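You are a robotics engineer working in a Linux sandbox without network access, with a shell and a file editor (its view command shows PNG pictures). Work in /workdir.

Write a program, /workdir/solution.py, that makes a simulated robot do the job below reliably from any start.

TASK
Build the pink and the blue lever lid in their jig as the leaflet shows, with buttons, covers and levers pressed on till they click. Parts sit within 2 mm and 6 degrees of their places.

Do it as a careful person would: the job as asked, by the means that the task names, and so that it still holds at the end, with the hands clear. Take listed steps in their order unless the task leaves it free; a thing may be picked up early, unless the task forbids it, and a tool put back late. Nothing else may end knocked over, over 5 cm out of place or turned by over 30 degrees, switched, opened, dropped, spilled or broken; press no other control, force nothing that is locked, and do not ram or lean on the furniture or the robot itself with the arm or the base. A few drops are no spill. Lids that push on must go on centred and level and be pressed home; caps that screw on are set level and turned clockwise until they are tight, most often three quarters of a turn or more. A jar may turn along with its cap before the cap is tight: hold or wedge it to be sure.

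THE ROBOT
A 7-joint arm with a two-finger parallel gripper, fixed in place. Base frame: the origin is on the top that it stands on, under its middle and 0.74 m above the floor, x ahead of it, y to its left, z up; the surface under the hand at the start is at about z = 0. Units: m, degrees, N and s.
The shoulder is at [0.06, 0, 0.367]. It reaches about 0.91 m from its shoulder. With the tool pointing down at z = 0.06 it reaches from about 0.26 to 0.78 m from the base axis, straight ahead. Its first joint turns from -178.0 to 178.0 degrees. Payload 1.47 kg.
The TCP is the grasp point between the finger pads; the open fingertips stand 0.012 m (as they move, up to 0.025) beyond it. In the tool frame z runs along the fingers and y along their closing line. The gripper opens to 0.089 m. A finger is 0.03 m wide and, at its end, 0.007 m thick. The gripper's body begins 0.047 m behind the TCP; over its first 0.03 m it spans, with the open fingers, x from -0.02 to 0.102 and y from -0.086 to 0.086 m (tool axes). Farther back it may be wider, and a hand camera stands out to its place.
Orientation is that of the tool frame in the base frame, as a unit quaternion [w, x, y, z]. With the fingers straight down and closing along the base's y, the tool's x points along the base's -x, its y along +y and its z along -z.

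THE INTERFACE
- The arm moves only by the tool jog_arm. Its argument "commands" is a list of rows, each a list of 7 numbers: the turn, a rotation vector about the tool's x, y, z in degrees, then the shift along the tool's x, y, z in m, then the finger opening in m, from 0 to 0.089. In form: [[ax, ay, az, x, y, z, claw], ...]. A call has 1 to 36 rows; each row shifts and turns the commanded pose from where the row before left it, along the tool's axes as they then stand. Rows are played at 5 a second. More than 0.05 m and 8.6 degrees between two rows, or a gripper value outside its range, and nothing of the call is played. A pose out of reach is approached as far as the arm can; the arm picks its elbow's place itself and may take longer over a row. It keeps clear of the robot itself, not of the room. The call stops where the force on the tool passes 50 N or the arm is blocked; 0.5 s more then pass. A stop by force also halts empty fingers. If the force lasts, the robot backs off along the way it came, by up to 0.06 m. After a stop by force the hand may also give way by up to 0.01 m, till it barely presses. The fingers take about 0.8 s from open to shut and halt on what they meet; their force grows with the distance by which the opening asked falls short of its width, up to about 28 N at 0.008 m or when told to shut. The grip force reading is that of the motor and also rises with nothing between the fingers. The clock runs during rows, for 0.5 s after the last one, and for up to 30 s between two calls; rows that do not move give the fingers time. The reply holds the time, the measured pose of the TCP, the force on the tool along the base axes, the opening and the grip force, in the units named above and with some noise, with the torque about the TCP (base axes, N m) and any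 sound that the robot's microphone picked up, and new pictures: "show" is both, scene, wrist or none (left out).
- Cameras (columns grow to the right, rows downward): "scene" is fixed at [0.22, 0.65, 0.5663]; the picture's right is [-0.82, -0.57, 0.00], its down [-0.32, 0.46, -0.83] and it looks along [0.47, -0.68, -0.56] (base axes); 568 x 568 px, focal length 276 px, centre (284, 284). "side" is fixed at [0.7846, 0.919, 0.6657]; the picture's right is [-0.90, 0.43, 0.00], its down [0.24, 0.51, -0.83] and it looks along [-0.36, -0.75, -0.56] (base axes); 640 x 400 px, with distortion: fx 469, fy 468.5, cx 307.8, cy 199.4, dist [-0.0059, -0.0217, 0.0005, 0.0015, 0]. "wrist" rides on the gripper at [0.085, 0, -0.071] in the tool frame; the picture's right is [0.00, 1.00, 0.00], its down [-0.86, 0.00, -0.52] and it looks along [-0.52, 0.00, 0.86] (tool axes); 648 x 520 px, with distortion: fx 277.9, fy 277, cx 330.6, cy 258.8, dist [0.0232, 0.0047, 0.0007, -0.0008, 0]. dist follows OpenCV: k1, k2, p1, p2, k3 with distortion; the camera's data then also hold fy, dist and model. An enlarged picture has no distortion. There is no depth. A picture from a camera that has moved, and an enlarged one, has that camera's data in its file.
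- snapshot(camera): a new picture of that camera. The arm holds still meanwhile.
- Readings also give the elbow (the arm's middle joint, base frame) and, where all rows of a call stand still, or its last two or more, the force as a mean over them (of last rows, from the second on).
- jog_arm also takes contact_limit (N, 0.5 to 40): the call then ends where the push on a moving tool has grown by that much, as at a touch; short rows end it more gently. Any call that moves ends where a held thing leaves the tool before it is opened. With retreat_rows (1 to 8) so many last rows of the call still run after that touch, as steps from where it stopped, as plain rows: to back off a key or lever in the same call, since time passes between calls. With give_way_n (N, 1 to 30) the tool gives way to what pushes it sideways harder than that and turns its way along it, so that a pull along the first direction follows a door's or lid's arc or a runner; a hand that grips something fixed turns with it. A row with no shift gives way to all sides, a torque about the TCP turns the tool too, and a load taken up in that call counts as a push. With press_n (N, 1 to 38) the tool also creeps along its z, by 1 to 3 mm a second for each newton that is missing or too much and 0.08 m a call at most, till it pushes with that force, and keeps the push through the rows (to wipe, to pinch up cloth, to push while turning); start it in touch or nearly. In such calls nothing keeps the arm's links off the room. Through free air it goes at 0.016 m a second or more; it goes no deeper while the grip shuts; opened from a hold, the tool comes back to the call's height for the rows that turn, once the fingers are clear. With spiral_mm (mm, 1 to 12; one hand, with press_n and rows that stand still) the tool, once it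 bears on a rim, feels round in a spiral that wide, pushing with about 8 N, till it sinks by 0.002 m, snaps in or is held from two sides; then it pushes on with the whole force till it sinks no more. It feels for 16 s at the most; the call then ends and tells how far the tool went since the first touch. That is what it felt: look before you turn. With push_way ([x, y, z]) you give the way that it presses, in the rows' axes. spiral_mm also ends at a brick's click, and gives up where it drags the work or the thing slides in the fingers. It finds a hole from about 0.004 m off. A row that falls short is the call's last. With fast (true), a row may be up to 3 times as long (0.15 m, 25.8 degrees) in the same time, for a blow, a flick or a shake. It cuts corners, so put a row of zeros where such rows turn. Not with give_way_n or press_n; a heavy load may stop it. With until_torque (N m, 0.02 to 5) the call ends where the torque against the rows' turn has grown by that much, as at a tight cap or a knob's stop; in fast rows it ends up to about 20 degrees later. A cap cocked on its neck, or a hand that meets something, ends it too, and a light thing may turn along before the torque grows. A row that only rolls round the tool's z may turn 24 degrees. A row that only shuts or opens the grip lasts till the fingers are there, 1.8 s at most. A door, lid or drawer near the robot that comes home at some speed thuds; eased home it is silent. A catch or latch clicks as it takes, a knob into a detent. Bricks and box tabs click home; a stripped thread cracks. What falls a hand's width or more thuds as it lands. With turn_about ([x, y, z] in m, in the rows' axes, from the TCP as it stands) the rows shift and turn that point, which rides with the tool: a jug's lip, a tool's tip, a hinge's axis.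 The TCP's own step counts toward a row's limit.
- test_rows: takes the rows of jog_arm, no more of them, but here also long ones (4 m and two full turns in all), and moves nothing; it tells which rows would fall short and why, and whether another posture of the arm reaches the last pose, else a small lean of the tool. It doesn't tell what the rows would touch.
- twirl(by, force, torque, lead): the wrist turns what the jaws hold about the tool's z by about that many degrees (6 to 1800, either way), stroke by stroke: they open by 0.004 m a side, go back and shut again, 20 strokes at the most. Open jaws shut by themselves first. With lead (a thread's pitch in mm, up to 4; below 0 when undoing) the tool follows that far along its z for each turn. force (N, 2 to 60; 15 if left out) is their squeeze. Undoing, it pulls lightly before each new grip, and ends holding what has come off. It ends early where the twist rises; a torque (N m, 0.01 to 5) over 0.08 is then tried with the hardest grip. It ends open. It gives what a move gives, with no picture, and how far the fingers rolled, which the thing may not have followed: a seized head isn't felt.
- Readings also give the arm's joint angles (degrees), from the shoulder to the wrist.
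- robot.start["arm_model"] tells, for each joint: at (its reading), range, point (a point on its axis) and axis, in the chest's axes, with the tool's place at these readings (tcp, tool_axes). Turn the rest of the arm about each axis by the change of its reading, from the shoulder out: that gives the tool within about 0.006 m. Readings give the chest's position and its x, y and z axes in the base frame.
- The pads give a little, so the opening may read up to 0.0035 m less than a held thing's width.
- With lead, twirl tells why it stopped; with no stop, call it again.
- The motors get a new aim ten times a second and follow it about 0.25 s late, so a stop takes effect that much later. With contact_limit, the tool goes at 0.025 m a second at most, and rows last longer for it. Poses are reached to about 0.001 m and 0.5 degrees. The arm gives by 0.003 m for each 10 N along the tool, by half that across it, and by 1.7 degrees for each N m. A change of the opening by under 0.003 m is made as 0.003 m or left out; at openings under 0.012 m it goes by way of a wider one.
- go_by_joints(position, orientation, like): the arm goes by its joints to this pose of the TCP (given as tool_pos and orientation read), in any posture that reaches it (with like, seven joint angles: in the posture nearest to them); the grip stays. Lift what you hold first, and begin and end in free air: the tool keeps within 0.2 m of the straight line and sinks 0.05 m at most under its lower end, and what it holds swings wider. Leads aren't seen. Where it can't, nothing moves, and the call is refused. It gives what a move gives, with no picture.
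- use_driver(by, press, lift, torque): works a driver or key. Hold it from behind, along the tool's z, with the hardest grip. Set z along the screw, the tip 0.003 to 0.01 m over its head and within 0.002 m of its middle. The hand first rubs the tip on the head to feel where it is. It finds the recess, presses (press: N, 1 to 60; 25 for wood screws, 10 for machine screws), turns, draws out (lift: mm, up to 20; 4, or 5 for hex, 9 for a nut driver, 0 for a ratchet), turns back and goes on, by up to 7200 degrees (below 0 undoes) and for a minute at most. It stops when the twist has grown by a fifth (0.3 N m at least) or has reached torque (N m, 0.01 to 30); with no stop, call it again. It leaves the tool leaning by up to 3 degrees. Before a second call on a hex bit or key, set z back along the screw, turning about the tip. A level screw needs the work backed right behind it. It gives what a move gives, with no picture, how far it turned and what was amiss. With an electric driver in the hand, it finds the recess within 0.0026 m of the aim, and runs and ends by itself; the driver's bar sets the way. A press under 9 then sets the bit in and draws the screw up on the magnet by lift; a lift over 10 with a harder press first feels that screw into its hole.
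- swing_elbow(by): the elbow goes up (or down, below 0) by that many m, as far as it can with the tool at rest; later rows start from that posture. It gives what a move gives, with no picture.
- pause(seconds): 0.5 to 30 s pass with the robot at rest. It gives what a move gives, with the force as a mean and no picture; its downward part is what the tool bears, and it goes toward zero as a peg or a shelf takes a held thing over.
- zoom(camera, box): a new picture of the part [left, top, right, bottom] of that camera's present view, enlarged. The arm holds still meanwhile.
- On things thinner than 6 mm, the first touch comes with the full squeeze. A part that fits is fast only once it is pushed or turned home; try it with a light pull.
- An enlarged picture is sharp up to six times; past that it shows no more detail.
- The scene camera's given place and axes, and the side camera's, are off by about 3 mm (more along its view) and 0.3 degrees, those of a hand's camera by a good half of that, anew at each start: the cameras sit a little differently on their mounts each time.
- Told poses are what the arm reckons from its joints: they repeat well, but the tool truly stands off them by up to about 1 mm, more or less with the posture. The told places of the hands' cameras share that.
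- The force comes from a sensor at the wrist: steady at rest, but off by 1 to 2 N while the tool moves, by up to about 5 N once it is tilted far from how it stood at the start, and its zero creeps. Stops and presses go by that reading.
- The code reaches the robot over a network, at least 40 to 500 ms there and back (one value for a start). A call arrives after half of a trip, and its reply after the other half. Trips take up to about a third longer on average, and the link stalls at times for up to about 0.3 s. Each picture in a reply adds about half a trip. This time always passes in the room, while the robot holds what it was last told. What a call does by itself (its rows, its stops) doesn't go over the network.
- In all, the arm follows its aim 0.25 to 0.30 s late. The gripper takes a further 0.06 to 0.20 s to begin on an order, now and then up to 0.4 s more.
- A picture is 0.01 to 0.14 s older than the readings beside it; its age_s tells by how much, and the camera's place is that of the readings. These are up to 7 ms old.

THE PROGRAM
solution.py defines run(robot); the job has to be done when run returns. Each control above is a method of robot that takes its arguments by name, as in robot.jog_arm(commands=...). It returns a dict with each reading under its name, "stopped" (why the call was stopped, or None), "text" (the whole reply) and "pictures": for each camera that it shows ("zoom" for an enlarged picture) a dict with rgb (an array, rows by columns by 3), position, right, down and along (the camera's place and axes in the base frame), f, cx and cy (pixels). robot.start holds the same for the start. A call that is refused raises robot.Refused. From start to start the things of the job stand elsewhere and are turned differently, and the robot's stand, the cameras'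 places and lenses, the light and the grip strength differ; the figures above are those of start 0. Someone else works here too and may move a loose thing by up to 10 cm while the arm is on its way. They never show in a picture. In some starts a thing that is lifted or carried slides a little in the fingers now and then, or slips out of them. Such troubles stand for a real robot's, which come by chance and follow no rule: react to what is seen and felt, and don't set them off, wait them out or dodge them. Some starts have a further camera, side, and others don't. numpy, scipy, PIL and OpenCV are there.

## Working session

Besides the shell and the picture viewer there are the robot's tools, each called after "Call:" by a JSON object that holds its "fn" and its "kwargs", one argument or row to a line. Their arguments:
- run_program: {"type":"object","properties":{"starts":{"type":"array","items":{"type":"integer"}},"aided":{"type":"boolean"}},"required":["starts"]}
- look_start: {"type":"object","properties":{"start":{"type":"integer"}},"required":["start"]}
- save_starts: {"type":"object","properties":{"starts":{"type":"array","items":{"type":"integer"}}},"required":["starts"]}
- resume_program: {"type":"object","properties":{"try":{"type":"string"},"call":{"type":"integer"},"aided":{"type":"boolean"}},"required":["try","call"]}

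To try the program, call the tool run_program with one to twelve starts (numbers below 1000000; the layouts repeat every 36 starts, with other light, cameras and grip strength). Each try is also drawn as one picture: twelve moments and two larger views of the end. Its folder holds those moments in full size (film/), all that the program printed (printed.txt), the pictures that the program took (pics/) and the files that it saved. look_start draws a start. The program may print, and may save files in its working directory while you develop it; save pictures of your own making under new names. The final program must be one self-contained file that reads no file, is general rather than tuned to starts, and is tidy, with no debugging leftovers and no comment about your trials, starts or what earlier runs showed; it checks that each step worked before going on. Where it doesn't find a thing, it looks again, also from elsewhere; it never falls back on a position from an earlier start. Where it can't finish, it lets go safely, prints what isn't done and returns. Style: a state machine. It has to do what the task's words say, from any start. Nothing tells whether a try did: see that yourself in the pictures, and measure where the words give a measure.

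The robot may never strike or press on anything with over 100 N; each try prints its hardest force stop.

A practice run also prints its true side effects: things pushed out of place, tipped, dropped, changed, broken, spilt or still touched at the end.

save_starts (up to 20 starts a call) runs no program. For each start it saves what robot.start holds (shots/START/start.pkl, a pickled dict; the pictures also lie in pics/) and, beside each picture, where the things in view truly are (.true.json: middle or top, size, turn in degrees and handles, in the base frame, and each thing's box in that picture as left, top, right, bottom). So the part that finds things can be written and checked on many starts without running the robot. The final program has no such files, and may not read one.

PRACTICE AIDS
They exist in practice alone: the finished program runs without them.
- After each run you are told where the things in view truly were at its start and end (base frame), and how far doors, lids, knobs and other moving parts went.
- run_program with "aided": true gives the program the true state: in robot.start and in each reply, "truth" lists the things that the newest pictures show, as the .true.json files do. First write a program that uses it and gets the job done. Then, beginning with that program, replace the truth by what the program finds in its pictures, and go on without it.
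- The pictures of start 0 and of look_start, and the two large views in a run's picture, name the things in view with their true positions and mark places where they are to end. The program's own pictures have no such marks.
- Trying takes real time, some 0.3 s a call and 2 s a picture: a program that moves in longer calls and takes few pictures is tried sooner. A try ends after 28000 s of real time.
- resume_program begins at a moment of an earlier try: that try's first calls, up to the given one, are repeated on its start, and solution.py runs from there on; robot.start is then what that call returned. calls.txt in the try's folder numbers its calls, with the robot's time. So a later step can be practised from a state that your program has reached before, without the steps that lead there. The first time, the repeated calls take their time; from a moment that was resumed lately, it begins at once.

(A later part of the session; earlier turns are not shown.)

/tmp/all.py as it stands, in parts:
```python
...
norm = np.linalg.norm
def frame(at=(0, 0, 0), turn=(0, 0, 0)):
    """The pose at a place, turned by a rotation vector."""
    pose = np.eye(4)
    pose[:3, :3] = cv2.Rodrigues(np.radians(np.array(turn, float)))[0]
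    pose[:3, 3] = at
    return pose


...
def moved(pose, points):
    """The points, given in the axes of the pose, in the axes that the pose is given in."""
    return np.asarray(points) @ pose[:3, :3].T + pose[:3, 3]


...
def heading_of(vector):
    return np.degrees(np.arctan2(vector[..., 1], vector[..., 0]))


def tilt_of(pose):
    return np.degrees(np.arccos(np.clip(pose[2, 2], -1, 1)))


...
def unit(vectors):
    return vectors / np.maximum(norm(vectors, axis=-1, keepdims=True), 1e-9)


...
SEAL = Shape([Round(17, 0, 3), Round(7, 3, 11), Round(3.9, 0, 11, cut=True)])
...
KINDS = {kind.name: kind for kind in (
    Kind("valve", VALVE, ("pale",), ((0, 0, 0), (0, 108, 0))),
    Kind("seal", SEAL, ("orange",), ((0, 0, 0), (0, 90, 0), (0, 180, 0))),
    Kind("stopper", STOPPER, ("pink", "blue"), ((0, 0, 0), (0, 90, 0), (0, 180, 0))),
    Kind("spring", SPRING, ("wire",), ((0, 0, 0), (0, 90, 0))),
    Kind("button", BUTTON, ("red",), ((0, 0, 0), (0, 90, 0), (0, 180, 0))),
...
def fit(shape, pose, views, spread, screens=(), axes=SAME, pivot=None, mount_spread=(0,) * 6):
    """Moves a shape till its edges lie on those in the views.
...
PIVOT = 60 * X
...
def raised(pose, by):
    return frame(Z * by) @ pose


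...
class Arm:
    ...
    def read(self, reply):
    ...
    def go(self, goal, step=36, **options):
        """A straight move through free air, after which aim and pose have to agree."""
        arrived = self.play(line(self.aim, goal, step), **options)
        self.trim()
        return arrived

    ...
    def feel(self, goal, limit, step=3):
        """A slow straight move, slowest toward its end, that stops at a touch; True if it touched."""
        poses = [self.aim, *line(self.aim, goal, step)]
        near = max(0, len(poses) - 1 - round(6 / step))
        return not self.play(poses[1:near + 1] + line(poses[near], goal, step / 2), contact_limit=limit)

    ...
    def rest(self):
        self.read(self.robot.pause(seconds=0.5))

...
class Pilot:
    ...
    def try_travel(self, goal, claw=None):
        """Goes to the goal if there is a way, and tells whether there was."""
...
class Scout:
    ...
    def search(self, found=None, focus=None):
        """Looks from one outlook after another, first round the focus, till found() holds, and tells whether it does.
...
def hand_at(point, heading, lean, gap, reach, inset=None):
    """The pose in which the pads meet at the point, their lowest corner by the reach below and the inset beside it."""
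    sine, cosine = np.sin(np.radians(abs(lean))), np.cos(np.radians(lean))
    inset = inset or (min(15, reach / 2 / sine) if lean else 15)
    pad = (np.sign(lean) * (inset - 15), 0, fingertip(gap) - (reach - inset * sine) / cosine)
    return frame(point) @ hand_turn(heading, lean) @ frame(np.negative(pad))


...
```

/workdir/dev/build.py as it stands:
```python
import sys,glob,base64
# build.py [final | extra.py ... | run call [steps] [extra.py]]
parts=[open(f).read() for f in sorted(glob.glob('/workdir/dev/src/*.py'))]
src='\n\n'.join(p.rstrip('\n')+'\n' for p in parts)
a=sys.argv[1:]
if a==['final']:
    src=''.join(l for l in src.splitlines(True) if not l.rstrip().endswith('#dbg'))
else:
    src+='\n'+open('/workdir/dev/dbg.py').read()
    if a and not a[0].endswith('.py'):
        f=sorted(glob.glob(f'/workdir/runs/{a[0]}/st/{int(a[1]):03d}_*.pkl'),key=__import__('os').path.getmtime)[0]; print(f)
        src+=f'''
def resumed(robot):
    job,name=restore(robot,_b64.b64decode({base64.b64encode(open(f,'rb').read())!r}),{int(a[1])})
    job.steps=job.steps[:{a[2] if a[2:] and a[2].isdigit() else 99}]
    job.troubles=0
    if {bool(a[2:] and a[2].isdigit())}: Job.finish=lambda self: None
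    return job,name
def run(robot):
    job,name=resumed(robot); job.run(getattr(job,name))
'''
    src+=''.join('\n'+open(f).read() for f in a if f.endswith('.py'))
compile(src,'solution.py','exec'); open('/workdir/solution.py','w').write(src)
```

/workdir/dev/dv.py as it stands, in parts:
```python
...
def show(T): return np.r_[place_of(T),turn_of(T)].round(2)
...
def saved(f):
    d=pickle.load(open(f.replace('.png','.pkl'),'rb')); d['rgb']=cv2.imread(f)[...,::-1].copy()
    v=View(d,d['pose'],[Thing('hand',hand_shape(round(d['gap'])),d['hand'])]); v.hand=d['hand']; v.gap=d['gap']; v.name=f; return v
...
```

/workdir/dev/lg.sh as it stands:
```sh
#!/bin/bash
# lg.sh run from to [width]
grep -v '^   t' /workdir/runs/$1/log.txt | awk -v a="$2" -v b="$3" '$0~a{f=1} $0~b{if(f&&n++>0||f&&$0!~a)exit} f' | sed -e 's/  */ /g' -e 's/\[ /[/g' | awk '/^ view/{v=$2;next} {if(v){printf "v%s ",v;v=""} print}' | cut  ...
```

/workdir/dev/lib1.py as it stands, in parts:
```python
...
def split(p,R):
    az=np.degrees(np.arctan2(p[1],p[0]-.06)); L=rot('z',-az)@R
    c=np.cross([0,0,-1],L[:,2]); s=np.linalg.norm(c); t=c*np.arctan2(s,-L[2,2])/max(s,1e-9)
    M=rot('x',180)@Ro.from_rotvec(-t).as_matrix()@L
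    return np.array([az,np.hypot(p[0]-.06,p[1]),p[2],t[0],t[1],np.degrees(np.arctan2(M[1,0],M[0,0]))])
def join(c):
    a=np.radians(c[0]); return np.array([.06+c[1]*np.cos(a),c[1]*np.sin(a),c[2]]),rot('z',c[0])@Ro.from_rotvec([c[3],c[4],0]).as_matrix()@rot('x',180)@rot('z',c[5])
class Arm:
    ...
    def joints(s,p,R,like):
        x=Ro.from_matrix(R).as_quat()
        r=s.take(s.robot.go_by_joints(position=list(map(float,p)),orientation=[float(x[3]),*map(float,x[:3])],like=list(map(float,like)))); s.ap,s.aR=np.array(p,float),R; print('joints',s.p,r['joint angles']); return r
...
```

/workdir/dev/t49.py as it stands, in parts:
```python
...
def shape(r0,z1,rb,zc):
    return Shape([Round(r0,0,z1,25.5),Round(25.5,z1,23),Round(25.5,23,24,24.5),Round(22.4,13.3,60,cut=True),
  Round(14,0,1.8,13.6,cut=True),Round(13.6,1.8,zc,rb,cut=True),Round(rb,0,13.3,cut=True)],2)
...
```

View /tmp/a.png

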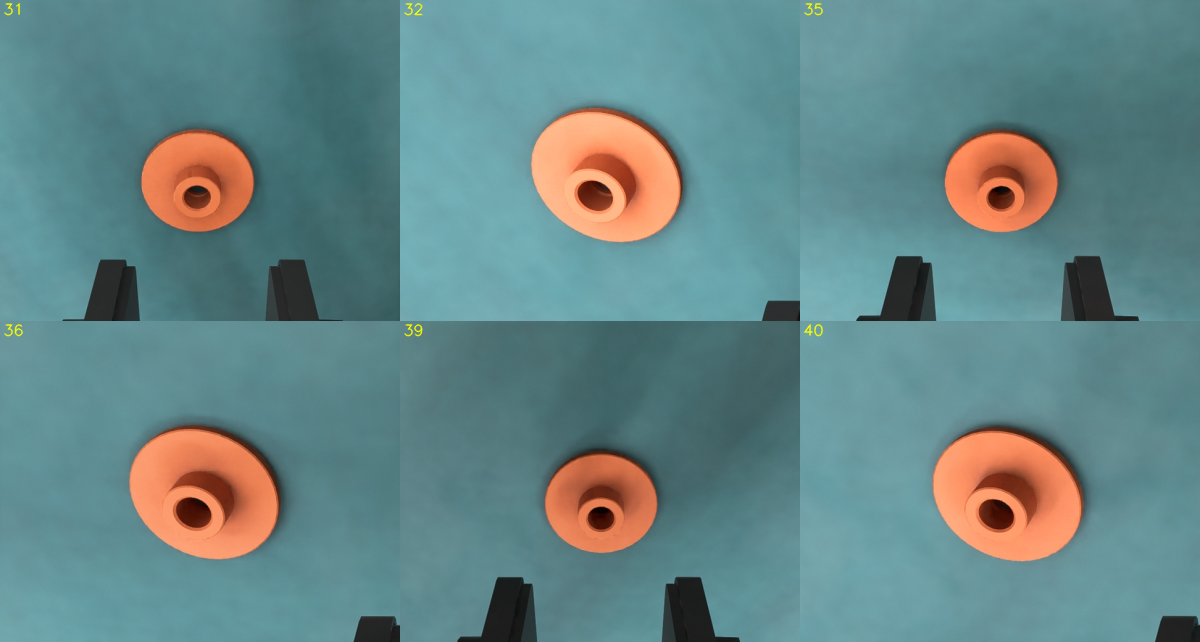

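```bash
cd /workdir/dev && cat > t60.py <<'E'
from dv import *
P=frame((523.4,469,0))
for ns in ((31,),(32,),(31,32),(33,34),(35,36),(37,38),(39,40),(31,33,35,37,39)):
    V=[saved(f'/workdir/runs/060_start83/v{n:03d}.png') for n in ns]
    f=fit(SEAL,P,V,(2,2,3,0,0,0)); print(ns,show(f.pose),round(f.support,2))
E
python3 t60.py; grep -n "stopped in row" ../runs/060_start83/log.txt | sed -e 's/  */ /g' | cut -c1-150 | head -12; grep -c . ../runs/060_start83/calls.txt; python3 - <<'E'
import re,glob,numpy as np
# grasps: how often did the way down end in a touch, and how high above the plan
rows=[]
for d in sorted(glob.glob('/workdir/runs/0[3-6]*_start*')):
    try: L=open(d+'/log.txt').read().split('\n')
    except: continue
    plan=None
    for i,l in enumerate(L):
        if l.startswith('plan '): plan=l
        if l.startswith('STATE grasp') and plan:
            m=re.findall(r'\[([^\]]*)\]',plan); pol=np.array(m[1].split(),float)
            for k in L[i+1:i+5]:
                if k.startswith('   t') and 'changed by as much' in k:
                    p=np.array(re.search(r'\[([^\]]*)\]',k)[1].split(),float)
                    rows.append((d[14:],plan.split()[1],pol[1],round(p[2]-pol[2],1),re.search(r'row \d+',k)[0])); break
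                if not k.startswith('   t'): break
for r in rows: print(r)
E
```

```text
(31,) [524.9 468.5   3.6   0.    0.    0. ] 0.71
(32,) [525.6 468.1   3.9   0.    0.    0. ] 0.74
(31, 32) [524.7 468.4   2.9   0.    0.    0. ] 0.6
(33, 34) [524.7 468.7   3.3   0.    0.    0. ] 0.63
(35, 36) [524.2 468.9   2.9   0.    0.    0. ] 0.64
(37, 38) [523.6 469.    2.8   0.    0.    0. ] 0.64
(39, 40) [523.3 469.3   2.4   0.    0.    0. ] 0.6
(31, 33, 35, 37, 39) [523.7 469.2   2.2   0.    0.    0. ] 0.43
127: t169.5 [ 24.1 348.2 59.9 0. 0.2 0.8] J [ 23. 17. 1. 153. -1. 10. -0.] F [0. 0.3 0.7] g6.8 stopped in row 10: the force on the tool changed by as 
161: t191.7 [ 15.1 249.2 65.9 0.2 0.1 -0. ] J [ 15. 6. 1. 172. 3. 2. -2.] F [-0.2 0.1 0.5] g6.8 stopped in row 7: the force on the tool changed by as 
164: t196.1 [ 15.1 248.8 59.4 0.2 0.1 -0. ] J [ 15. 9. 1. 171. 4. 0. -3.] F [-0.5 0. 0.9] g6.8 stopped in row 4: the force on the tool changed by as m
199: t221.5 [ 24.2 347.2 47.1 0.2 0.7 -29.6] J [ 23. 20. 1. 152. 0. 8. 29.] F [-0.1 0.2 0.3] g14.1 stopped in row 18: the force on the tool changed by
225: t239.5 [ 45.3 659.7 33.3 0.1 -0.1 -25.5] J [45. 62. 1. 72. -1. 46. 26.] F [-0.3 0.1 0.3] g27.9 stopped in row 11: the force on the tool changed b
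245: t252.8 [ 45.3 660.3 33.1 0.1 -0.1 -55.1] J [48. 62. -4. 72. 5. 46. 53.] F [-0.2 0.1 0.6] g27.5 stopped in row 11: the force on the tool changed b
264: t266.3 [ 45.4 660.7 33.2 -0. 0.1 -85.3] J [51. 62. -9. 71. 11. 47. 80.] F [0.3 0.6 0.6] g27.9 stopped in row 11: the force on the tool changed by
283: t279.8 [ 45.4 660.5 33.3 0. -0. -115.3] J [ 55. 63. -14. 71. 16. 48. 107.] F [-0.5 -0.6 1.2] g27.5 stopped in row 12: the force on the tool chang
302: t293.1 [ 45.4 660.5 33. -0.1 0. -145.6] J [ 58. 64. -18. 71. 22. 49. 135.] F [0.2 0.2 0.5] g27.9 stopped in row 12: the force on the tool changed
323: t310.0 [ 45.3 659.8 33.3 -0.1 0. 4.9] J [44. 62. 1. 72. -2. 46. -4.] F [-0.1 0. 0.6] g27.9 stopped in row 11: the force on the tool changed by as
342: t323.8 [ 45.3 659.5 33.3 -0.1 0. 4.6] J [44. 62. 2. 72. -2. 46. -3.] F [0.2 0.4 0.3] g27.9 stopped in row 12: the force on the tool changed by as
210
('054_start65', 'button', np.float64(180.7), np.float64(0.7), 'row 11')
('060_start83', 'seal', np.float64(658.8), np.float64(3.9), 'row 11')
('060_start83', 'seal', np.float64(660.0), np.float64(3.7), 'row 11')
('060_start83', 'seal', np.float64(660.3), np.float64(3.8), 'row 11')
('060_start83', 'seal', np.float64(660.6), np.float64(3.9), 'row 12')
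('060_start83', 'seal', np.float64(660.7), np.float64(3.6), 'row 12')
('060_start83', 'seal', np.float64(659.0), np.float64(3.9), 'row 11')
('060_start83', 'seal', np.float64(659.2), np.float64(3.9), 'row 12')
('060_start85', 'seal', np.float64(798.0), np.float64(-0.8), 'row 11')
```

```bash
cd /workdir/dev && cat > t61.py <<'E'
from dv import *
import re
from multiprocessing import Pool
def one(d):
    try: L=open(d+'/log.txt').read().split('\n')
    except: return []
    plan=None; v=None; out=[]; mount=None
    for i,l in enumerate(L):
        if l.startswith('jig '): mount=np.array(re.findall(r'\[([^\]]*)\]',l)[1].split(),float)
        if l.startswith('   view'): vv=int(l.split()[1])
        if l.startswith('  seen'): v=vv
        if l.startswith('plan '): plan=l
        if l.startswith('STATE grasp') and plan and plan.split()[1] in('seal','stopper','cover','valve'):
            m=re.findall(r'\[([^\]]*)\]',plan); p=np.array(m[0].split(),float); pol=np.array(m[1].split(),float)
            P=frame(p[:3],p[3:])
            if tilt_of(P)>2 or mount is None: continue
            V=saved(d+'/v%03d.png'%v); name=plan.split()[1]
            ray=unit(V.eye-moved(P,KINDS[name].shape.middle))
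            f=max((fit(KINDS[name].shape,frame(ray*k)@P,[V],(1,1,2,0,0,1*(name=='cover'))) for k in (-3,0,3)),key=lambda f:f.support)
            out.append((d[14:],name,pol[1],pol[0],f.pose[2,3],f.support,*mount[:3],*pol[3:5]))
    return out
if __name__=='__main__':
    ds=[d for d in sorted(glob.glob('/workdir/runs/0[3-6]*_start*')) if d[14:17] in('036','040','043','058','060')]
    with Pool(2) as p: R=sum(p.map(one,ds),[])
    pickle.dump(R,open('t61.pkl','wb'))
    for d in sorted({r[0] for r in R}):
        rows=sorted([r for r in R if r[0]==d],key=lambda r:r[2])
        print(d,'m%.1f'%rows[0][8],' '.join('%s%d:%.1f'%(r[1][:2],r[2],r[4]) for r in rows))
E
timeout 570 python3 t61.py | cut -c1-170
```

```text
036_start32 m0.5 se125:1.3 co184:0.1 st213:0.9 se315:1.4 va323:1.4 co424:-0.5 va517:0.8 se573:1.1 st756:-0.2
036_start36 m-1.4 co266:-0.6 se335:0.9 st380:0.6 se402:0.8 va471:1.4 st526:0.5 co586:-0.7 va700:0.9 co734:-0.8
036_start37 m-0.8 co205:-0.7 se287:0.8 va345:0.7 st444:0.7 st539:0.5 se560:0.8 co636:-0.4 va671:0.6
036_start38 m1.6 co364:-0.4 se369:1.1 st375:0.6 va390:1.0 se446:1.2 va449:0.8 st610:0.6 va661:0.6 co696:-0.7
036_start39 m-2.8 st337:0.5 co408:-0.5 se414:1.0 va450:1.1 se501:0.8 st505:0.4 co585:-0.4 va700:1.1
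036_start40 m-4.3 va174:1.1 st350:0.4 co354:-0.7 se367:0.7 se388:0.9 va457:1.2 st530:0.4 co565:-0.8
036_start41 m3.2 va156:0.0 st271:0.6 se277:1.2 se296:1.3 st344:0.8 va376:1.5 co395:0.2 se497:1.8 co663:0.7
036_start42 m2.4 se185:0.7 va344:1.3 co373:-0.5 se444:1.2 st451:0.8 st462:0.6 co550:-0.2 va569:1.5
036_start43 m-0.1 co241:-0.3 va339:0.9 va346:1.6 st370:0.6 co443:-0.5 st467:0.5 se498:0.6 se625:0.7 co673:-0.8
036_start44 m-0.3 va222:0.9 st393:0.4 se419:1.3 co475:-0.2 se570:1.0 co634:-0.4 va672:1.1 st692:0.3 se785:1.8
036_start45 m-0.5 co359:-0.7 va397:0.6 se417:1.2 st495:0.3 st565:0.4 co579:-0.5 se691:0.9 va707:1.2
036_start46 m-4.0 co212:-0.5 va272:1.7 st318:0.7 se325:1.0 se441:1.6 st547:0.8 va591:1.6 co743:-0.3
040_start47 m-1.2 co176:-0.6 se285:0.6 st351:0.2 va373:1.2 va392:1.3 co542:-0.7 st543:0.4 se657:1.1
040_start48 m0.5 se244:0.8 co293:-0.9 st306:0.4 va416:0.8 co456:-0.8 va490:0.4 st518:0.2 se640:0.8
040_start49 m-3.7 se120:1.2 co201:-0.5 va214:1.2 st288:0.6 se339:1.0 st415:0.6 co571:-0.6 se600:0.8 va652:1.1 se797:1.3
040_start50 m2.4 st249:0.9 va340:1.9 se393:1.3 co421:-0.8 va442:1.8 st490:0.9 se630:0.8 co690:-0.1
040_start51 m-2.5 co336:-0.6 st364:0.7 va380:0.9 se422:1.1 va453:1.2 co458:-0.4 st510:0.6 se627:1.0
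040_start52 m-0.9 co260:-0.6 se270:1.3 va308:1.4 st404:0.3 st483:0.4 co581:-0.5 se727:1.9 va728:1.5
040_start53 m-0.6 co291:-0.5 va387:0.7 se395:0.8 va434:1.3 st464:0.3 st492:0.3 se720:1.2 co722:-0.9
040_start54 m-1.9 co299:-0.7 st417:0.5 va455:0.6 se488:0.7 va534:0.6 st535:0.4 co643:-0.8 co646:-0.9 se681:0.8
040_start55 m-1.3 se232:0.8 va272:1.6 se386:1.0 co412:-0.7 st446:0.5 st545:0.6 co555:-1.2 va623:1.5
040_start56 m0.1 se182:0.9 st228:0.7 va259:0.9 st312:0.9 co350:-0.2 se426:1.4 co585:-0.2 va735:0.5
040_start57 m0.2 co300:-0.5 st312:0.4 st362:0.6 va375:0.5 se406:0.4 co488:-0.4 se491:1.1 va698:-0.4
040_start58 m-1.2 se172:0.2 va396:0.6 co402:-0.9 va432:0.6 st472:0.3 st546:0.6 co584:-0.6 se624:0.8 va787:2.2 co806:-0.6
043_start59 m1.4 co233:-1.0 va249:1.0 se274:0.6 co319:-0.8 st328:0.2 co390:-0.8 st405:0.5 st405:0.1 va462:0.8 se476:0.6 se490:0.5 va508:0.7
043_start60 m0.9 se149:-0.1 st214:-0.1 va305:0.9 se307:0.5 co353:-0.8 st353:0.7 se468:1.3 va680:1.8 co743:0.0
043_start61 m-1.2 va172:0.4 co264:-0.7 se294:0.6 st331:0.5 st387:0.6 se456:1.6 co467:-0.9 va550:1.1
043_start62 m-0.8 se188:1.0 co326:-0.6 va429:1.1 se486:1.2 va500:0.7 st590:0.5 st691:0.2 co748:-1.2
043_start63 m3.1 co168:-0.6 st178:0.5 se284:0.7 va387:1.2 st429:0.6 se462:0.8 va468:1.6 co531:-0.9
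043_start64 m3.1 se116:1.0 va217:0.7 se302:0.9 st327:0.7 co393:-0.6 co483:-0.2 se513:1.0 st535:1.0 se556:1.0 va600:1.6
043_start65 m-2.5 va300:0.4 st349:0.2 se366:0.6 va406:0.9 co468:-1.0 se477:1.1 st507:0.2 co614:-1.0
043_start66 m-2.7 se268:0.8 st286:0.6 co424:-0.7 va444:0.8 st459:0.8 va542:0.8 co560:-0.5 se693:1.1
043_start67 m1.9 va213:0.3 va269:0.8 se301:0.8 co340:-0.7 st421:0.3 co484:-0.7 st501:0.4 se562:0.9 va719:1.2
043_start68 m-0.7 se126:1.1 se311:0.9 va324:1.5 va517:0.9 se573:1.1
043_start69 m-2.8 se246:0.7 st274:0.4 co422:-0.6 va457:1.1 se513:1.1 st568:0.3 va599:0.9 co617:-0.8
043_start70 m-0.5 va342:1.4 co366:-0.0 se402:0.8 se499:1.2 co500:-0.6 va570:0.7 st592:0.5 st643:0.4 va796:0.9
058_start71 m1.2 se241:0.7 co379:-0.5 se467:1.2 st471:0.6 va544:1.7 va604:1.7 st611:0.9 co667:-0.4 se688:1.8
058_start72 m-0.8 co267:-0.6 se336:0.5 st381:0.2 se403:0.6 va472:0.4 st526:0.2 va700:0.2 co731:-1.2
058_start73 m0.5 co206:-0.6 se287:1.2 va345:0.9 va405:1.0 st444:0.5 st539:0.3 se561:1.2 co636:-0.6 va671:0.9
058_start74 m-0.1 co364:-0.7 se369:0.8 st375:0.7 va390:0.9 se446:0.7 co518:-0.8 st610:0.5 va661:0.8 co696:-0.7 co745:0.6
058_start75 m-3.4 st337:0.7 co408:-0.6 se414:1.3 va450:1.7 se502:1.4 st505:0.6 co586:-0.5 va672:1.9
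058_start76 m1.5 va173:1.2 st350:0.1 co353:-0.4 se367:0.7 se388:0.8 va456:1.1 st530:0.2 co565:-0.9
058_start77 m0.5 va157:0.5 st272:0.2 se278:1.2 st345:0.5 va376:1.6 co397:-0.5 se495:1.5 co663:0.2
058_start78 m0.4 se188:0.6 va344:1.1 co373:-1.0 se444:0.9 st450:0.2 st462:0.3 co550:-1.0 va569:0.8
058_start79 m1.5 co242:-0.7 va339:1.7 va347:2.4 st369:0.2 st467:0.4 se498:0.8 se625:1.1 co673:-0.4
058_start80 m2.9 va221:0.9 st393:0.5 se418:1.0 co474:-0.6 se599:0.9 co634:-0.8 va671:0.9 st691:0.3 se784:2.0
058_start81 m-1.1 co358:-0.7 va396:1.0 se417:0.7 st431:0.8 st495:1.0 st565:1.0 co579:-0.0 se691:1.8 va707:2.1
058_start82 m0.2 va272:1.6 st318:0.5 se324:1.5 se441:0.6 st546:0.6 va591:1.3
060_start83 m-1.6 se288:0.2 va375:1.5 va394:1.3 se658:3.7 se659:3.5 se659:3.7 se660:3.7 se660:3.5 se660:3.6 se660:3.7
060_start84 m-0.8 se216:1.3 se243:0.7 co293:-0.7 st306:0.2 va416:0.9 co456:-0.8 va489:1.2 st518:0.2 se640:1.0
060_start85 m0.5 se121:0.3 co201:-0.6 va218:0.4 st288:0.4 se324:1.1 st416:0.4 co572:-0.3 se599:1.1 va652:1.0 se798:1.3
060_start86 m-4.2 st250:0.4 va338:1.1 se394:0.8 co422:-0.9 va443:0.7 st491:0.5 se630:0.7 co691:-0.6
060_start87 m-1.5 co336:-0.8 st364:0.3 va380:1.7 se422:1.1 va453:1.5 co458:-0.5 st510:0.5 se627:1.8
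060_start88 m0.2 co259:-0.6 se269:0.9 va307:0.9 st403:0.4 st482:0.8 co581:-0.7 se726:1.7 va728:1.2
060_start89 m-1.2 co291:-0.7 va388:1.3 se396:1.4 va435:1.0 st465:0.4 st493:0.5 se721:1.8 co722:-0.5
060_start90 m1.6 co298:-1.0 st417:0.3 va455:0.7 se488:0.9 st535:0.5 va574:0.7 co643:-0.7 se681:0.7
060_start91 m2.4 se232:1.0 va272:1.1 se386:1.3 co412:-0.7 st445:0.8 se479:1.2 st545:0.7 co554:-0.9 va622:1.4
060_start92 m-1.6 se183:0.5 st228:0.2 va259:1.0 st312:0.4 co351:-0.8 st396:0.2 se427:0.8 co586:-0.7 va734:-0.1
060_start93 m-3.0 co299:-0.6 st313:0.5 st326:0.3 st362:0.2 va375:0.8 se407:0.7 co487:-0.3 se491:0.8 se512:0.9 va592:1.4 va650:1.6
060_start94 m-0.5 se168:0.4 se171:0.4 va394:0.8 co401:-0.6 va455:0.9 st471:0.6 st546:0.5 co579:-0.2 se623:1.5 va785:1.5 co805:-0.5
```

```bash
cd /workdir/dev && cat > x_touch.py <<'E'
def run(robot):
    job,name=resumed(robot); arm=job.arm
    for x,y in ((420,260),(440,440),(560,410),(480,520),(640,300),(660,60)):
        spot=np.array([x,y,0.]); az=heading_of(spot-PIVOT)
        pose=hand_at(spot,az-90,0,0,0)
        if not job.pilot.try_travel(raised(pose,30),0): print('no way',x,y); continue
        t=arm.feel(raised(arm.aim,-36),3); z1=arm.pose[2,3]-pose[2,3]
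        arm.rest(); print(x,y,'r %.0f'%norm(spot-PIVOT),t,'touch z %.1f'%z1,'%.1f'%(arm.pose[2,3]-pose[2,3]),arm.force.round(1),arm.joints.round())
        arm.go(raised(arm.aim,40))
E
python3 build.py 060_start83 134 x_touch.py
```

```text
/workdir/runs/060_start83/st/134_next_step.pkl
```

Call:
{"fn": "resume_program", "kwargs": {
  "try": "060_start83",
  "call": 134
}}

```text
start 83: the program ran to its end; ended at 270 s after 28 calls; force stops 0; side effects: none; picture: runs/061_start83/film.png
truly, at the start (base frame, m): lid valve middle [0.453, 0.0, 0.023], turned 87.0 degrees; valve seal middle [0.523, 0.467, 0.006], turned -129.0 degrees; lid stopper middle [0.482, 0.342, 0.012], turned 47.0 degrees; valve spring middle [0.509, 0.012, 0.008], turned -52.0 degrees; lid valve middle [0.306, 0.281, 0.023], turned 70.0 degrees; valve seal middle [0.345, 0.014, 0.006], turned 32.0 degrees; lid stopper middle [0.407, -0.06, 0.012], turned 113.0 degrees; valve button middle [0.535, 0.271, 0.006], turned -89.0 degrees; lid cover middle [0.582, 0.151, 0.014], turned -21.0 degrees; lid lever middle [0.487, 0.139, 0.005], turned -12.0 degrees; valve button middle [0.319, -0.035, 0.006], turned 117.0 degrees; lid cover middle [0.222, -0.065, 0.014], turned -150.0 degrees; lid lever middle [0.372, -0.003, 0.005], turned -118.0 degrees; leaflet middle [0.558, -0.119, 0.133], turned -135.0 degrees
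truly, at the end (base frame, m): lid valve middle [0.374, 0.141, 0.035], turned 112.0 degrees; valve seal middle [0.523, 0.467, 0.006], turned -129.0 degrees; lid stopper middle [0.482, 0.342, 0.012], turned 47.0 degrees; valve spring middle [0.509, 0.012, 0.008], turned -52.0 degrees; lid valve middle [0.298, 0.064, 0.035], turned 35.0 degrees; valve seal middle [0.374, 0.141, 0.022], turned 58.0 degrees; lid stopper middle [0.407, -0.06, 0.012], turned 113.0 degrees; valve button middle [0.535, 0.271, 0.006], turned -89.0 degrees; lid cover middle [0.582, 0.151, 0.014], turned -21.0 degrees; lid lever middle [0.487, 0.139, 0.005], turned -12.0 degrees; valve button middle [0.319, -0.035, 0.006], turned 117.0 degrees; lid cover middle [0.222, -0.065, 0.014], turned -150.0 degrees; lid lever middle [0.372, -0.003, 0.005], turned -118.0 degrees; leaflet middle [0.558, -0.119, 0.133], turned -135.0 degrees
420 260 r 444 True touch z 3.5 3.5 [ 0.  -0.2  0.2] [ 35.  33.   1. 132.  -1.  15.   0.]
440 440 r 581 True touch z 4.7 4.7 [-0.1 -0.   0.4] [48. 49.  1. 98. -1. 33.  1.]
560 410 r 647 True touch z 5.3 5.3 [ 0.2 -0.1  0.2] [40. 59. -1. 77.  1. 44. -1.]
480 520 r 668 True touch z 5.5 5.5 [0.3 0.2 0.3] [50. 64.  2. 68. -3. 48.  2.]
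640 300 r 653 True touch z 5.5 5.5 [ 0.2 -0.2  0.3] [27. 61.  0. 74. -0. 45.  0.]
no way 660 60
```

```bash
cd /workdir/dev && echo "--- 85"; grep -B7 -A4 "passed its limit" ../runs/060_start85/log.txt | sed -e 's/  */ /g' | cut -c1-190; echo "--- 84"; ./lg.sh 060_start84 'STATE line_up cover blue' 'STATE choose lever' 150 | grep -v "^STATE"; echo "--- 92"; ./lg.sh 060_start92 'STATE line_up lever blue' 'zzz' 150 | grep -v "^STATE"
```

```text
--- 85
 t260.8 [ 42. 426.2 91.2 -0. 0.1 -87.1] J [ 42. 20. 0. 138. -0. 22. 87.] F [0.1 0. 0.2] g12.5 
 t261.7 [ 42.1 425.2 91.1 -0. 0.1 -87.1] J [ 42. 20. 0. 138. -0. 22. 88.] F [0.3 0.1 0.3] g12.5 
 t262.6 [ 41.9 425.7 91.1 -0. 0.1 -86.9] J [ 42. 20. 0. 138. -0. 22. 87.] F [0.3 0.2 0.3] g12.5 
 t263.6 [ 42.1 425.1 90.9 -0. 0.1 -87.1] J [ 42. 20. 0. 138. -0. 22. 88.] F [0.1 0. 0.2] g12.5 
 t264.5 [ 42.1 425.2 90.9 -0. 0.1 -87.1] J [ 42. 20. 0. 138. -0. 22. 88.] F [0.2 0. 0.3] g12.0 
 t266.2 [ 42. 426.4 85.8 -0.2 -0.2 -87. ] J [ 42. 21. 0. 138. -0. 21. 87.] F [ 0.1 -0.4 1.1] g12.0 stopped in row 5: the force on the tool changed by as much as was asked; the commanded pose
rub at 56.9
 t268.2 [ 42.1 424.7 84.1 -0.1 -0. -87.1] J [ 42. 21. 0. 138. -0. 21. 88.] F [0.3 0.3 0. ] g11.6 stopped in row 7: the force on the tool passed its limit at 50 N (the readings are from after
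 t272.3 [ 42. 425.1 47.7 -0.1 -0. -87. ] J [ 42. 27. 0. 137. -0. 16. 87.] F [-0.1 -0.5 1. ] g13.2 stopped in row 16: the force on the tool changed by as much as was asked; the commanded pose
insert 0 height 18.8 off [ 0. -0.3 2.5 -0.2 -0. 50. ]
STATE release seal pink 399 s call 156
 t274.0 [ 42.2 425.5 47.7 -0.1 -0. -87.2] J [ 42. 27. 0. 137. -0. 16. 88.] F [0.2 0. 0.3] g20.9 
--- 84
v62 held [-0.5 -0.3 0.5] [-0.2 -0.1 -0. ] 0.54
base stopper [0.1 0.2 0. ] [0. 0. -0.] 0.74
rub at 42.9
insert 0 height 40.3 off [0.4 0.6 1.8 -0.2 -0.1 -0.2]
v63 seated [0.2 0. 1. -1.4 0.6 -0.2] 0.62 570
pressed 0 force 36.3 [0.2 -0.1 -1.7]
TROUBLE it did not click 
pressed 1 force -0.3 [0.7 0.3 -1.8]
--- 92
v65 held [-0.3 0.4 0.2] [-0.3 -0.3 -0.3] 0.59
base cover [0.7 -0.2 0. ] [0. 0. 0.1] 0.49
hook at 0.9 [-0.8 0.2 1.9]
insert 0 height 61.0 off [-0.7 -0. -0.2 -0.3 0.2 -0. ]
v66 seated [1. 0.5 -0.9 0. -6.4 -0.4] 0.64 213
pressed 0 force 36.6 [0.7 1.6 -0.9]
TROUBLE it did not click 
pressed 0 force 43.4 [0.4 1. -0.6]
TROUBLE it did not click 
pressed 0 force 46.7 [0.6 1. -0.4]
TROUBLE it did not click 
pressed 1 force 27.1 [1.2 0.8 -0.6]
v68 last pink cover [0.3 0.4 38.5 0. 0. -0.6] 0.54
last pink lever [-19.8 -0. 61.2 0. 0. -0.6] 0.51
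last blue cover [0.9 0. 38.5 0. 0. 0.5] 0.63
last blue lever [-18.8 0.2 61.2 0. 0. -0.6] 0.59
```

```bash
cd /workdir/dev && echo "--- 89"; ./lg.sh 060_start89 'STATE choose button pink' 'STATE choose cover' 175 | grep -v "^STATE\|^base\|seen" | sed -e 's/np.float64//g; s/np.int64//g' | head -70
```

```text
--- 89
plan button [358.6 -146.7 0. 0. 0. 0. ] [-26.2 332.6 27.4 -0. -0. 26.2] open 28 cost 0.1 True
plan button [358.7 -146.7 0. 0. 0. 0. ] [-26.2 332.8 27.4 -0. -0. 26.2] open 28 cost 0.0 True
grasped 14.0 [0.2 -0.1 0.3 -0.1 -0.1 -0. ]
v45 TROUBLE it slipped out of the fingers 
plan button [647.9 164.5 0. 0. 0. 0. ] [15.6 610.5 27.4 -0. -0. 24.4] open 28 cost 0.1 True
plan button [648. 165.1 0. 0. 0. 0. ] [15.7 610.7 27.4 -0. -0. 24.3] open 28 cost 0.0 True
grasped 13.700000000000001 [-0.3 0.3 0.5 -0. 0.1 -0.2]
v47 held [-0.2 0.3 0. ] [0. -0.1 -0. ] 0.44
insert 0 height 51.0 off [0.5 0.2 1. -0.2 0.2 30. ]
v48 seated [-0. -0.4 0.3 0. -0. 0. ] 0.55 120
pressed 1 force 9.6 [1.3 0.7 0.4]
plan button [459. -146.5 7. -105.2 36.5 105.2] [-19.7 415. 32.7 -12.7 -37.9 -18.5] open 28 cost 29.7 False
v54  lies [450.9 -140.9 7. 28.6 86.7 -28.6] 0.32 5; [455.4 -144.6 0. 0. 0. 0. ] 0.23 -14; [458.9 -146.8 7. -106.3 35.1 106.3] 0.38 13;
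plan button [458.9 -146.8 7. -106.3 35.1 106.3] [-19.8 415. 32.7 -11.5 -38.3 -16.8] open 28 cost 28.9 False
grasped 14.0 [0.2 -0.2 0.9 0.2 0.2 0.2]
 way Turnover(lean=(-35), roll=0, tilt=(0), cost=(15.781184598518426))
v56  lies [457.4 -103.5 7. -96.5 46.5 96.5] 0.44 33; [452.6 -101.8 0. 0. 0. -0. ] 0.25 -12; [450.5 -94.8 7. 40.1 83.4 -40.1] 0.29 -1;
plan button [457.4 -103.5 7. -96.5 46.5 96.5] [-14.4 408.6 31.8 -8.4 -11.2 -37.1] open 28 cost 37.5 False
v58  lies [456.8 -103.4 7. -96.8 46.2 96.8] 0.50 61; [453.5 -99.7 0. 0. 0. -0. ] 0.25 -11; [450.5 -95.5 7. 40.3 83.3 -40.3] 0.42 27;
plan button [456.8 -103.4 7. -96.8 46.2 96.8] [-14.4 408. 31.8 -8.4 -11.2 -36.6] open 28 cost 36.9 False
grasped 13.700000000000001 [-0.2 -0. -0.1 0.2 0. 0.1]
 way Turnover(lean=(14), roll=0, tilt=(90), cost=(20.26400981968849))
v60  lies [453.6 -95.4 7. -58.9 75.3 58.9] 0.49 56; [454.9 -90.5 -0. 0. 0. 0. ] 0.22 -17; [456.1 -85.6 7. 79.4 62.1 -79.4] 0.45 33;
plan button [453.6 -95.4 7. -58.9 75.3 58.9] [-11.6 405.4 31.5 -50. 2.1 -92.4] open 28 cost 25.8 False
v62  lies [453.7 -95.2 7. -59.3 75.1 59.3] 0.48 40; [455.1 -89.9 0. 0. 0. 0. ] 0.21 -19; [456. -85.5 7. 79. 62.4 -79. ] 0.38 23;
plan button [453.7 -95.2 7. -59.3 75.1 59.3] [-11.6 405.3 31.5 -50. 1.6 -91.9] open 28 cost 25.5 False
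grasped 14.0 [0.3 -0. 0.3 -0.2 0.2 0.2]
 way Turnover(lean=(-23), roll=0, tilt=(0), cost=(11.699375186653452))
REFUSED [9.7 27.6 -3.8 128. -37.2 35.6 -45. ]
v64  lies [504. -36.9 7. -72.5 67.1 72.5] 0.46 42; [503.2 -26.9 7. 66. 71.3 -66. ] 0.37 14;
plan button [504. -36.9 7. -72.5 67.1 72.5] [-3.4 443.9 32.7 -39.6 -5.5 -82.1] open 28 cost 31.3 False
v66  lies [503.4 -31.8 0. 0. 0. 0. ] 0.27 -6; [503.2 -25.5 7. 67.2 70.6 -67.2] 0.30 1; [503.3 -31.6 11. -0. 180. 0. ] 0.17 -44; [503.9 -36.9 7. -72. 67.5 72. ] 0.38 14; [503.9
plan button [503.9 -36.9 7. -72. 67.5 72. ] [-3.4 444. 32.7 -39.7 -4.9 -83. ] open 28 cost 28.9 False
grasped 14.0 [0. -0.2 0.7 -0. -0.2 -0.1]
 way Turnover(lean=(-35), roll=0, tilt=(0), cost=(15.478982473772614))
v68  lies [605.1 45. 0. 0. 0. 0. ] 0.43 28; [605.5 45. 11. 0. 180. -0. ] 0.51 71;
plan button [605.5 45. 11. 0. 180. -0. ] [3.8 541.1 28.9 46.6 -31.1 56.2] open 28 cost 60.8 False
v70  lies [605.9 45.5 0. 0. 0. 0. ] 0.47 41; [605.6 45.2 11. 0. 180. -0. ] 0.57 95; [605.6 45.2 11. 0. 180. -0. ] 0.57 95;
plan button [605.6 45.2 11. 0. 180. -0. ] [3.8 541.3 28.9 46.5 -31.1 56.2] open 28 cost 59.0 False
grasped 13.700000000000001 [-0.3 0.7 0. -0. -0.1 -0. ]
 way Turnover(lean=(-18), roll=0, tilt=(90), cost=(28.508949159769248))
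TROUBLE it slipped out of the fingers 
plan button [584.3 -39.4 0. 0. 0. 0. ] [-4.3 525.8 27.4 -0. -0. 84.3] open 28 cost 0.0 True
v73  lies [583.7 -38.7 0. 0. 0. 0. ] 0.52 52; [583.7 -38.2 11. 0. 180. -0. ] 0.60 107;
plan button [583.7 -38.2 11. 0. 180. -0. ] [-4.7 515. 28.9 23.4 -50.9 24.7] open 28 cost 60.5 False
v75  lies [583.8 -38.7 0. 0. 0. -0. ] 0.51 51; [583.5 -38.7 11. 0. 180. -0. ] 0.54 85; [583.5 -38.7 11. 0. 180. -0. ] 0.54 85;
plan button [583.5 -38.7 11. 0. 180. -0. ] [-4.7 514.9 28.9 23.4 -50.9 24.7] open 28 cost 59.0 False
grasped 13.700000000000001 [-0.1 0.9 0. 0. -0. 0.1]
 way Turnover(lean=(-18), roll=0, tilt=(90), cost=(28.571583956917667))
v77  lies [516.8 -54.3 7. 70.5 68.5 -70.5] 0.44 35; [516.5 -64.5 7. -68. 70.1 68. ] 0.42 26;
plan button [516.8 -54.3 7. 70.5 68.5 -70.5] [-7.1 460.2 31.8 13.9 1.3 -84.5] open 28 cost 37.8 False
v79  lies [516.6 -54.5 7. 71. 68.1 -71. ] 0.69 93; [516.5 -57.9 0. 0. 0. 0. ] 0.28 -4; [516.2 -64.5 7. -67.6 70.4 67.6] 0.44 47;
plan button [516.6 -54.5 7. 71. 68.1 -71. ] [-7.1 460.1 31.8 14. 1.2 -85.3] open 28 cost 36.9 False
grasped 14.0 [0.1 -0.5 0.3 -0.2 0. -0.2]
 way Turnover(lean=(-14), roll=0, tilt=(90), cost=(20.264008901770115))
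v81  lies [517.2 -73.5 7. -62.5 73.4 62.5] 0.59 68; [517.8 -70.2 0. 0. 0. -0. ] 0.29 -3; [518.8 -63.6 7. 76. 64.7 -76. ] 0.39 31;
plan button [517.2 -73.5 7. -62.5 73.4 62.5] [-7.1 463.4 30.4 -56. 2. -92.1] open 28 cost 24.5 False
v83  lies [516.8 -73.4 7. -62.4 73.4 62.4] 0.50 47; [518. -66.8 0. 0. 0. -0. ] 0.24 -15; [518.4 -63.5 7. 76. 64.7 -76. ] 0.37 22;
plan button [516.8 -73.4 7. -62.4 73.4 62.4] [-7.1 463. 30.4 -56. 2.1 -92.2] open 28 cost 21.5 False
grasped 14.0 [-0.1 0.4 0.1 0.1 0.1 -0. ]
 way Turnover(lean=(-16), roll=0, tilt=(0), cost=(9.072192725595162))
TROUBLE it cannot be taken in a way that leads to its seat 
plan button [540. -9.5 0. 0. 0. 0. ] [-1.1 480.1 27.4 -0. 0. -88.9] open 28 cost 0.3 True
plan button [539.9 -9.6 0. 0. 0. 0. ] [-1.1 480. 27.4 -0. 0. -88.9] open 28 cost 0.0 True
grasped 14.0 [-0.1 -0.5 0.4 0. -0.2 -0. ]
v86 held [-0.1 0.3 -0.1] [0. -0.2 -0. ] 0.43
insert 0 height 51.1 off [-0.1 0.3 1.1 0.2 0.1 40.2]
v87 seated [-0.1 0.9 0.3 0. -0.1 0. ] 0.61 118
pressed 1 force 20.8 [0.2 -1.4 0.5]
```

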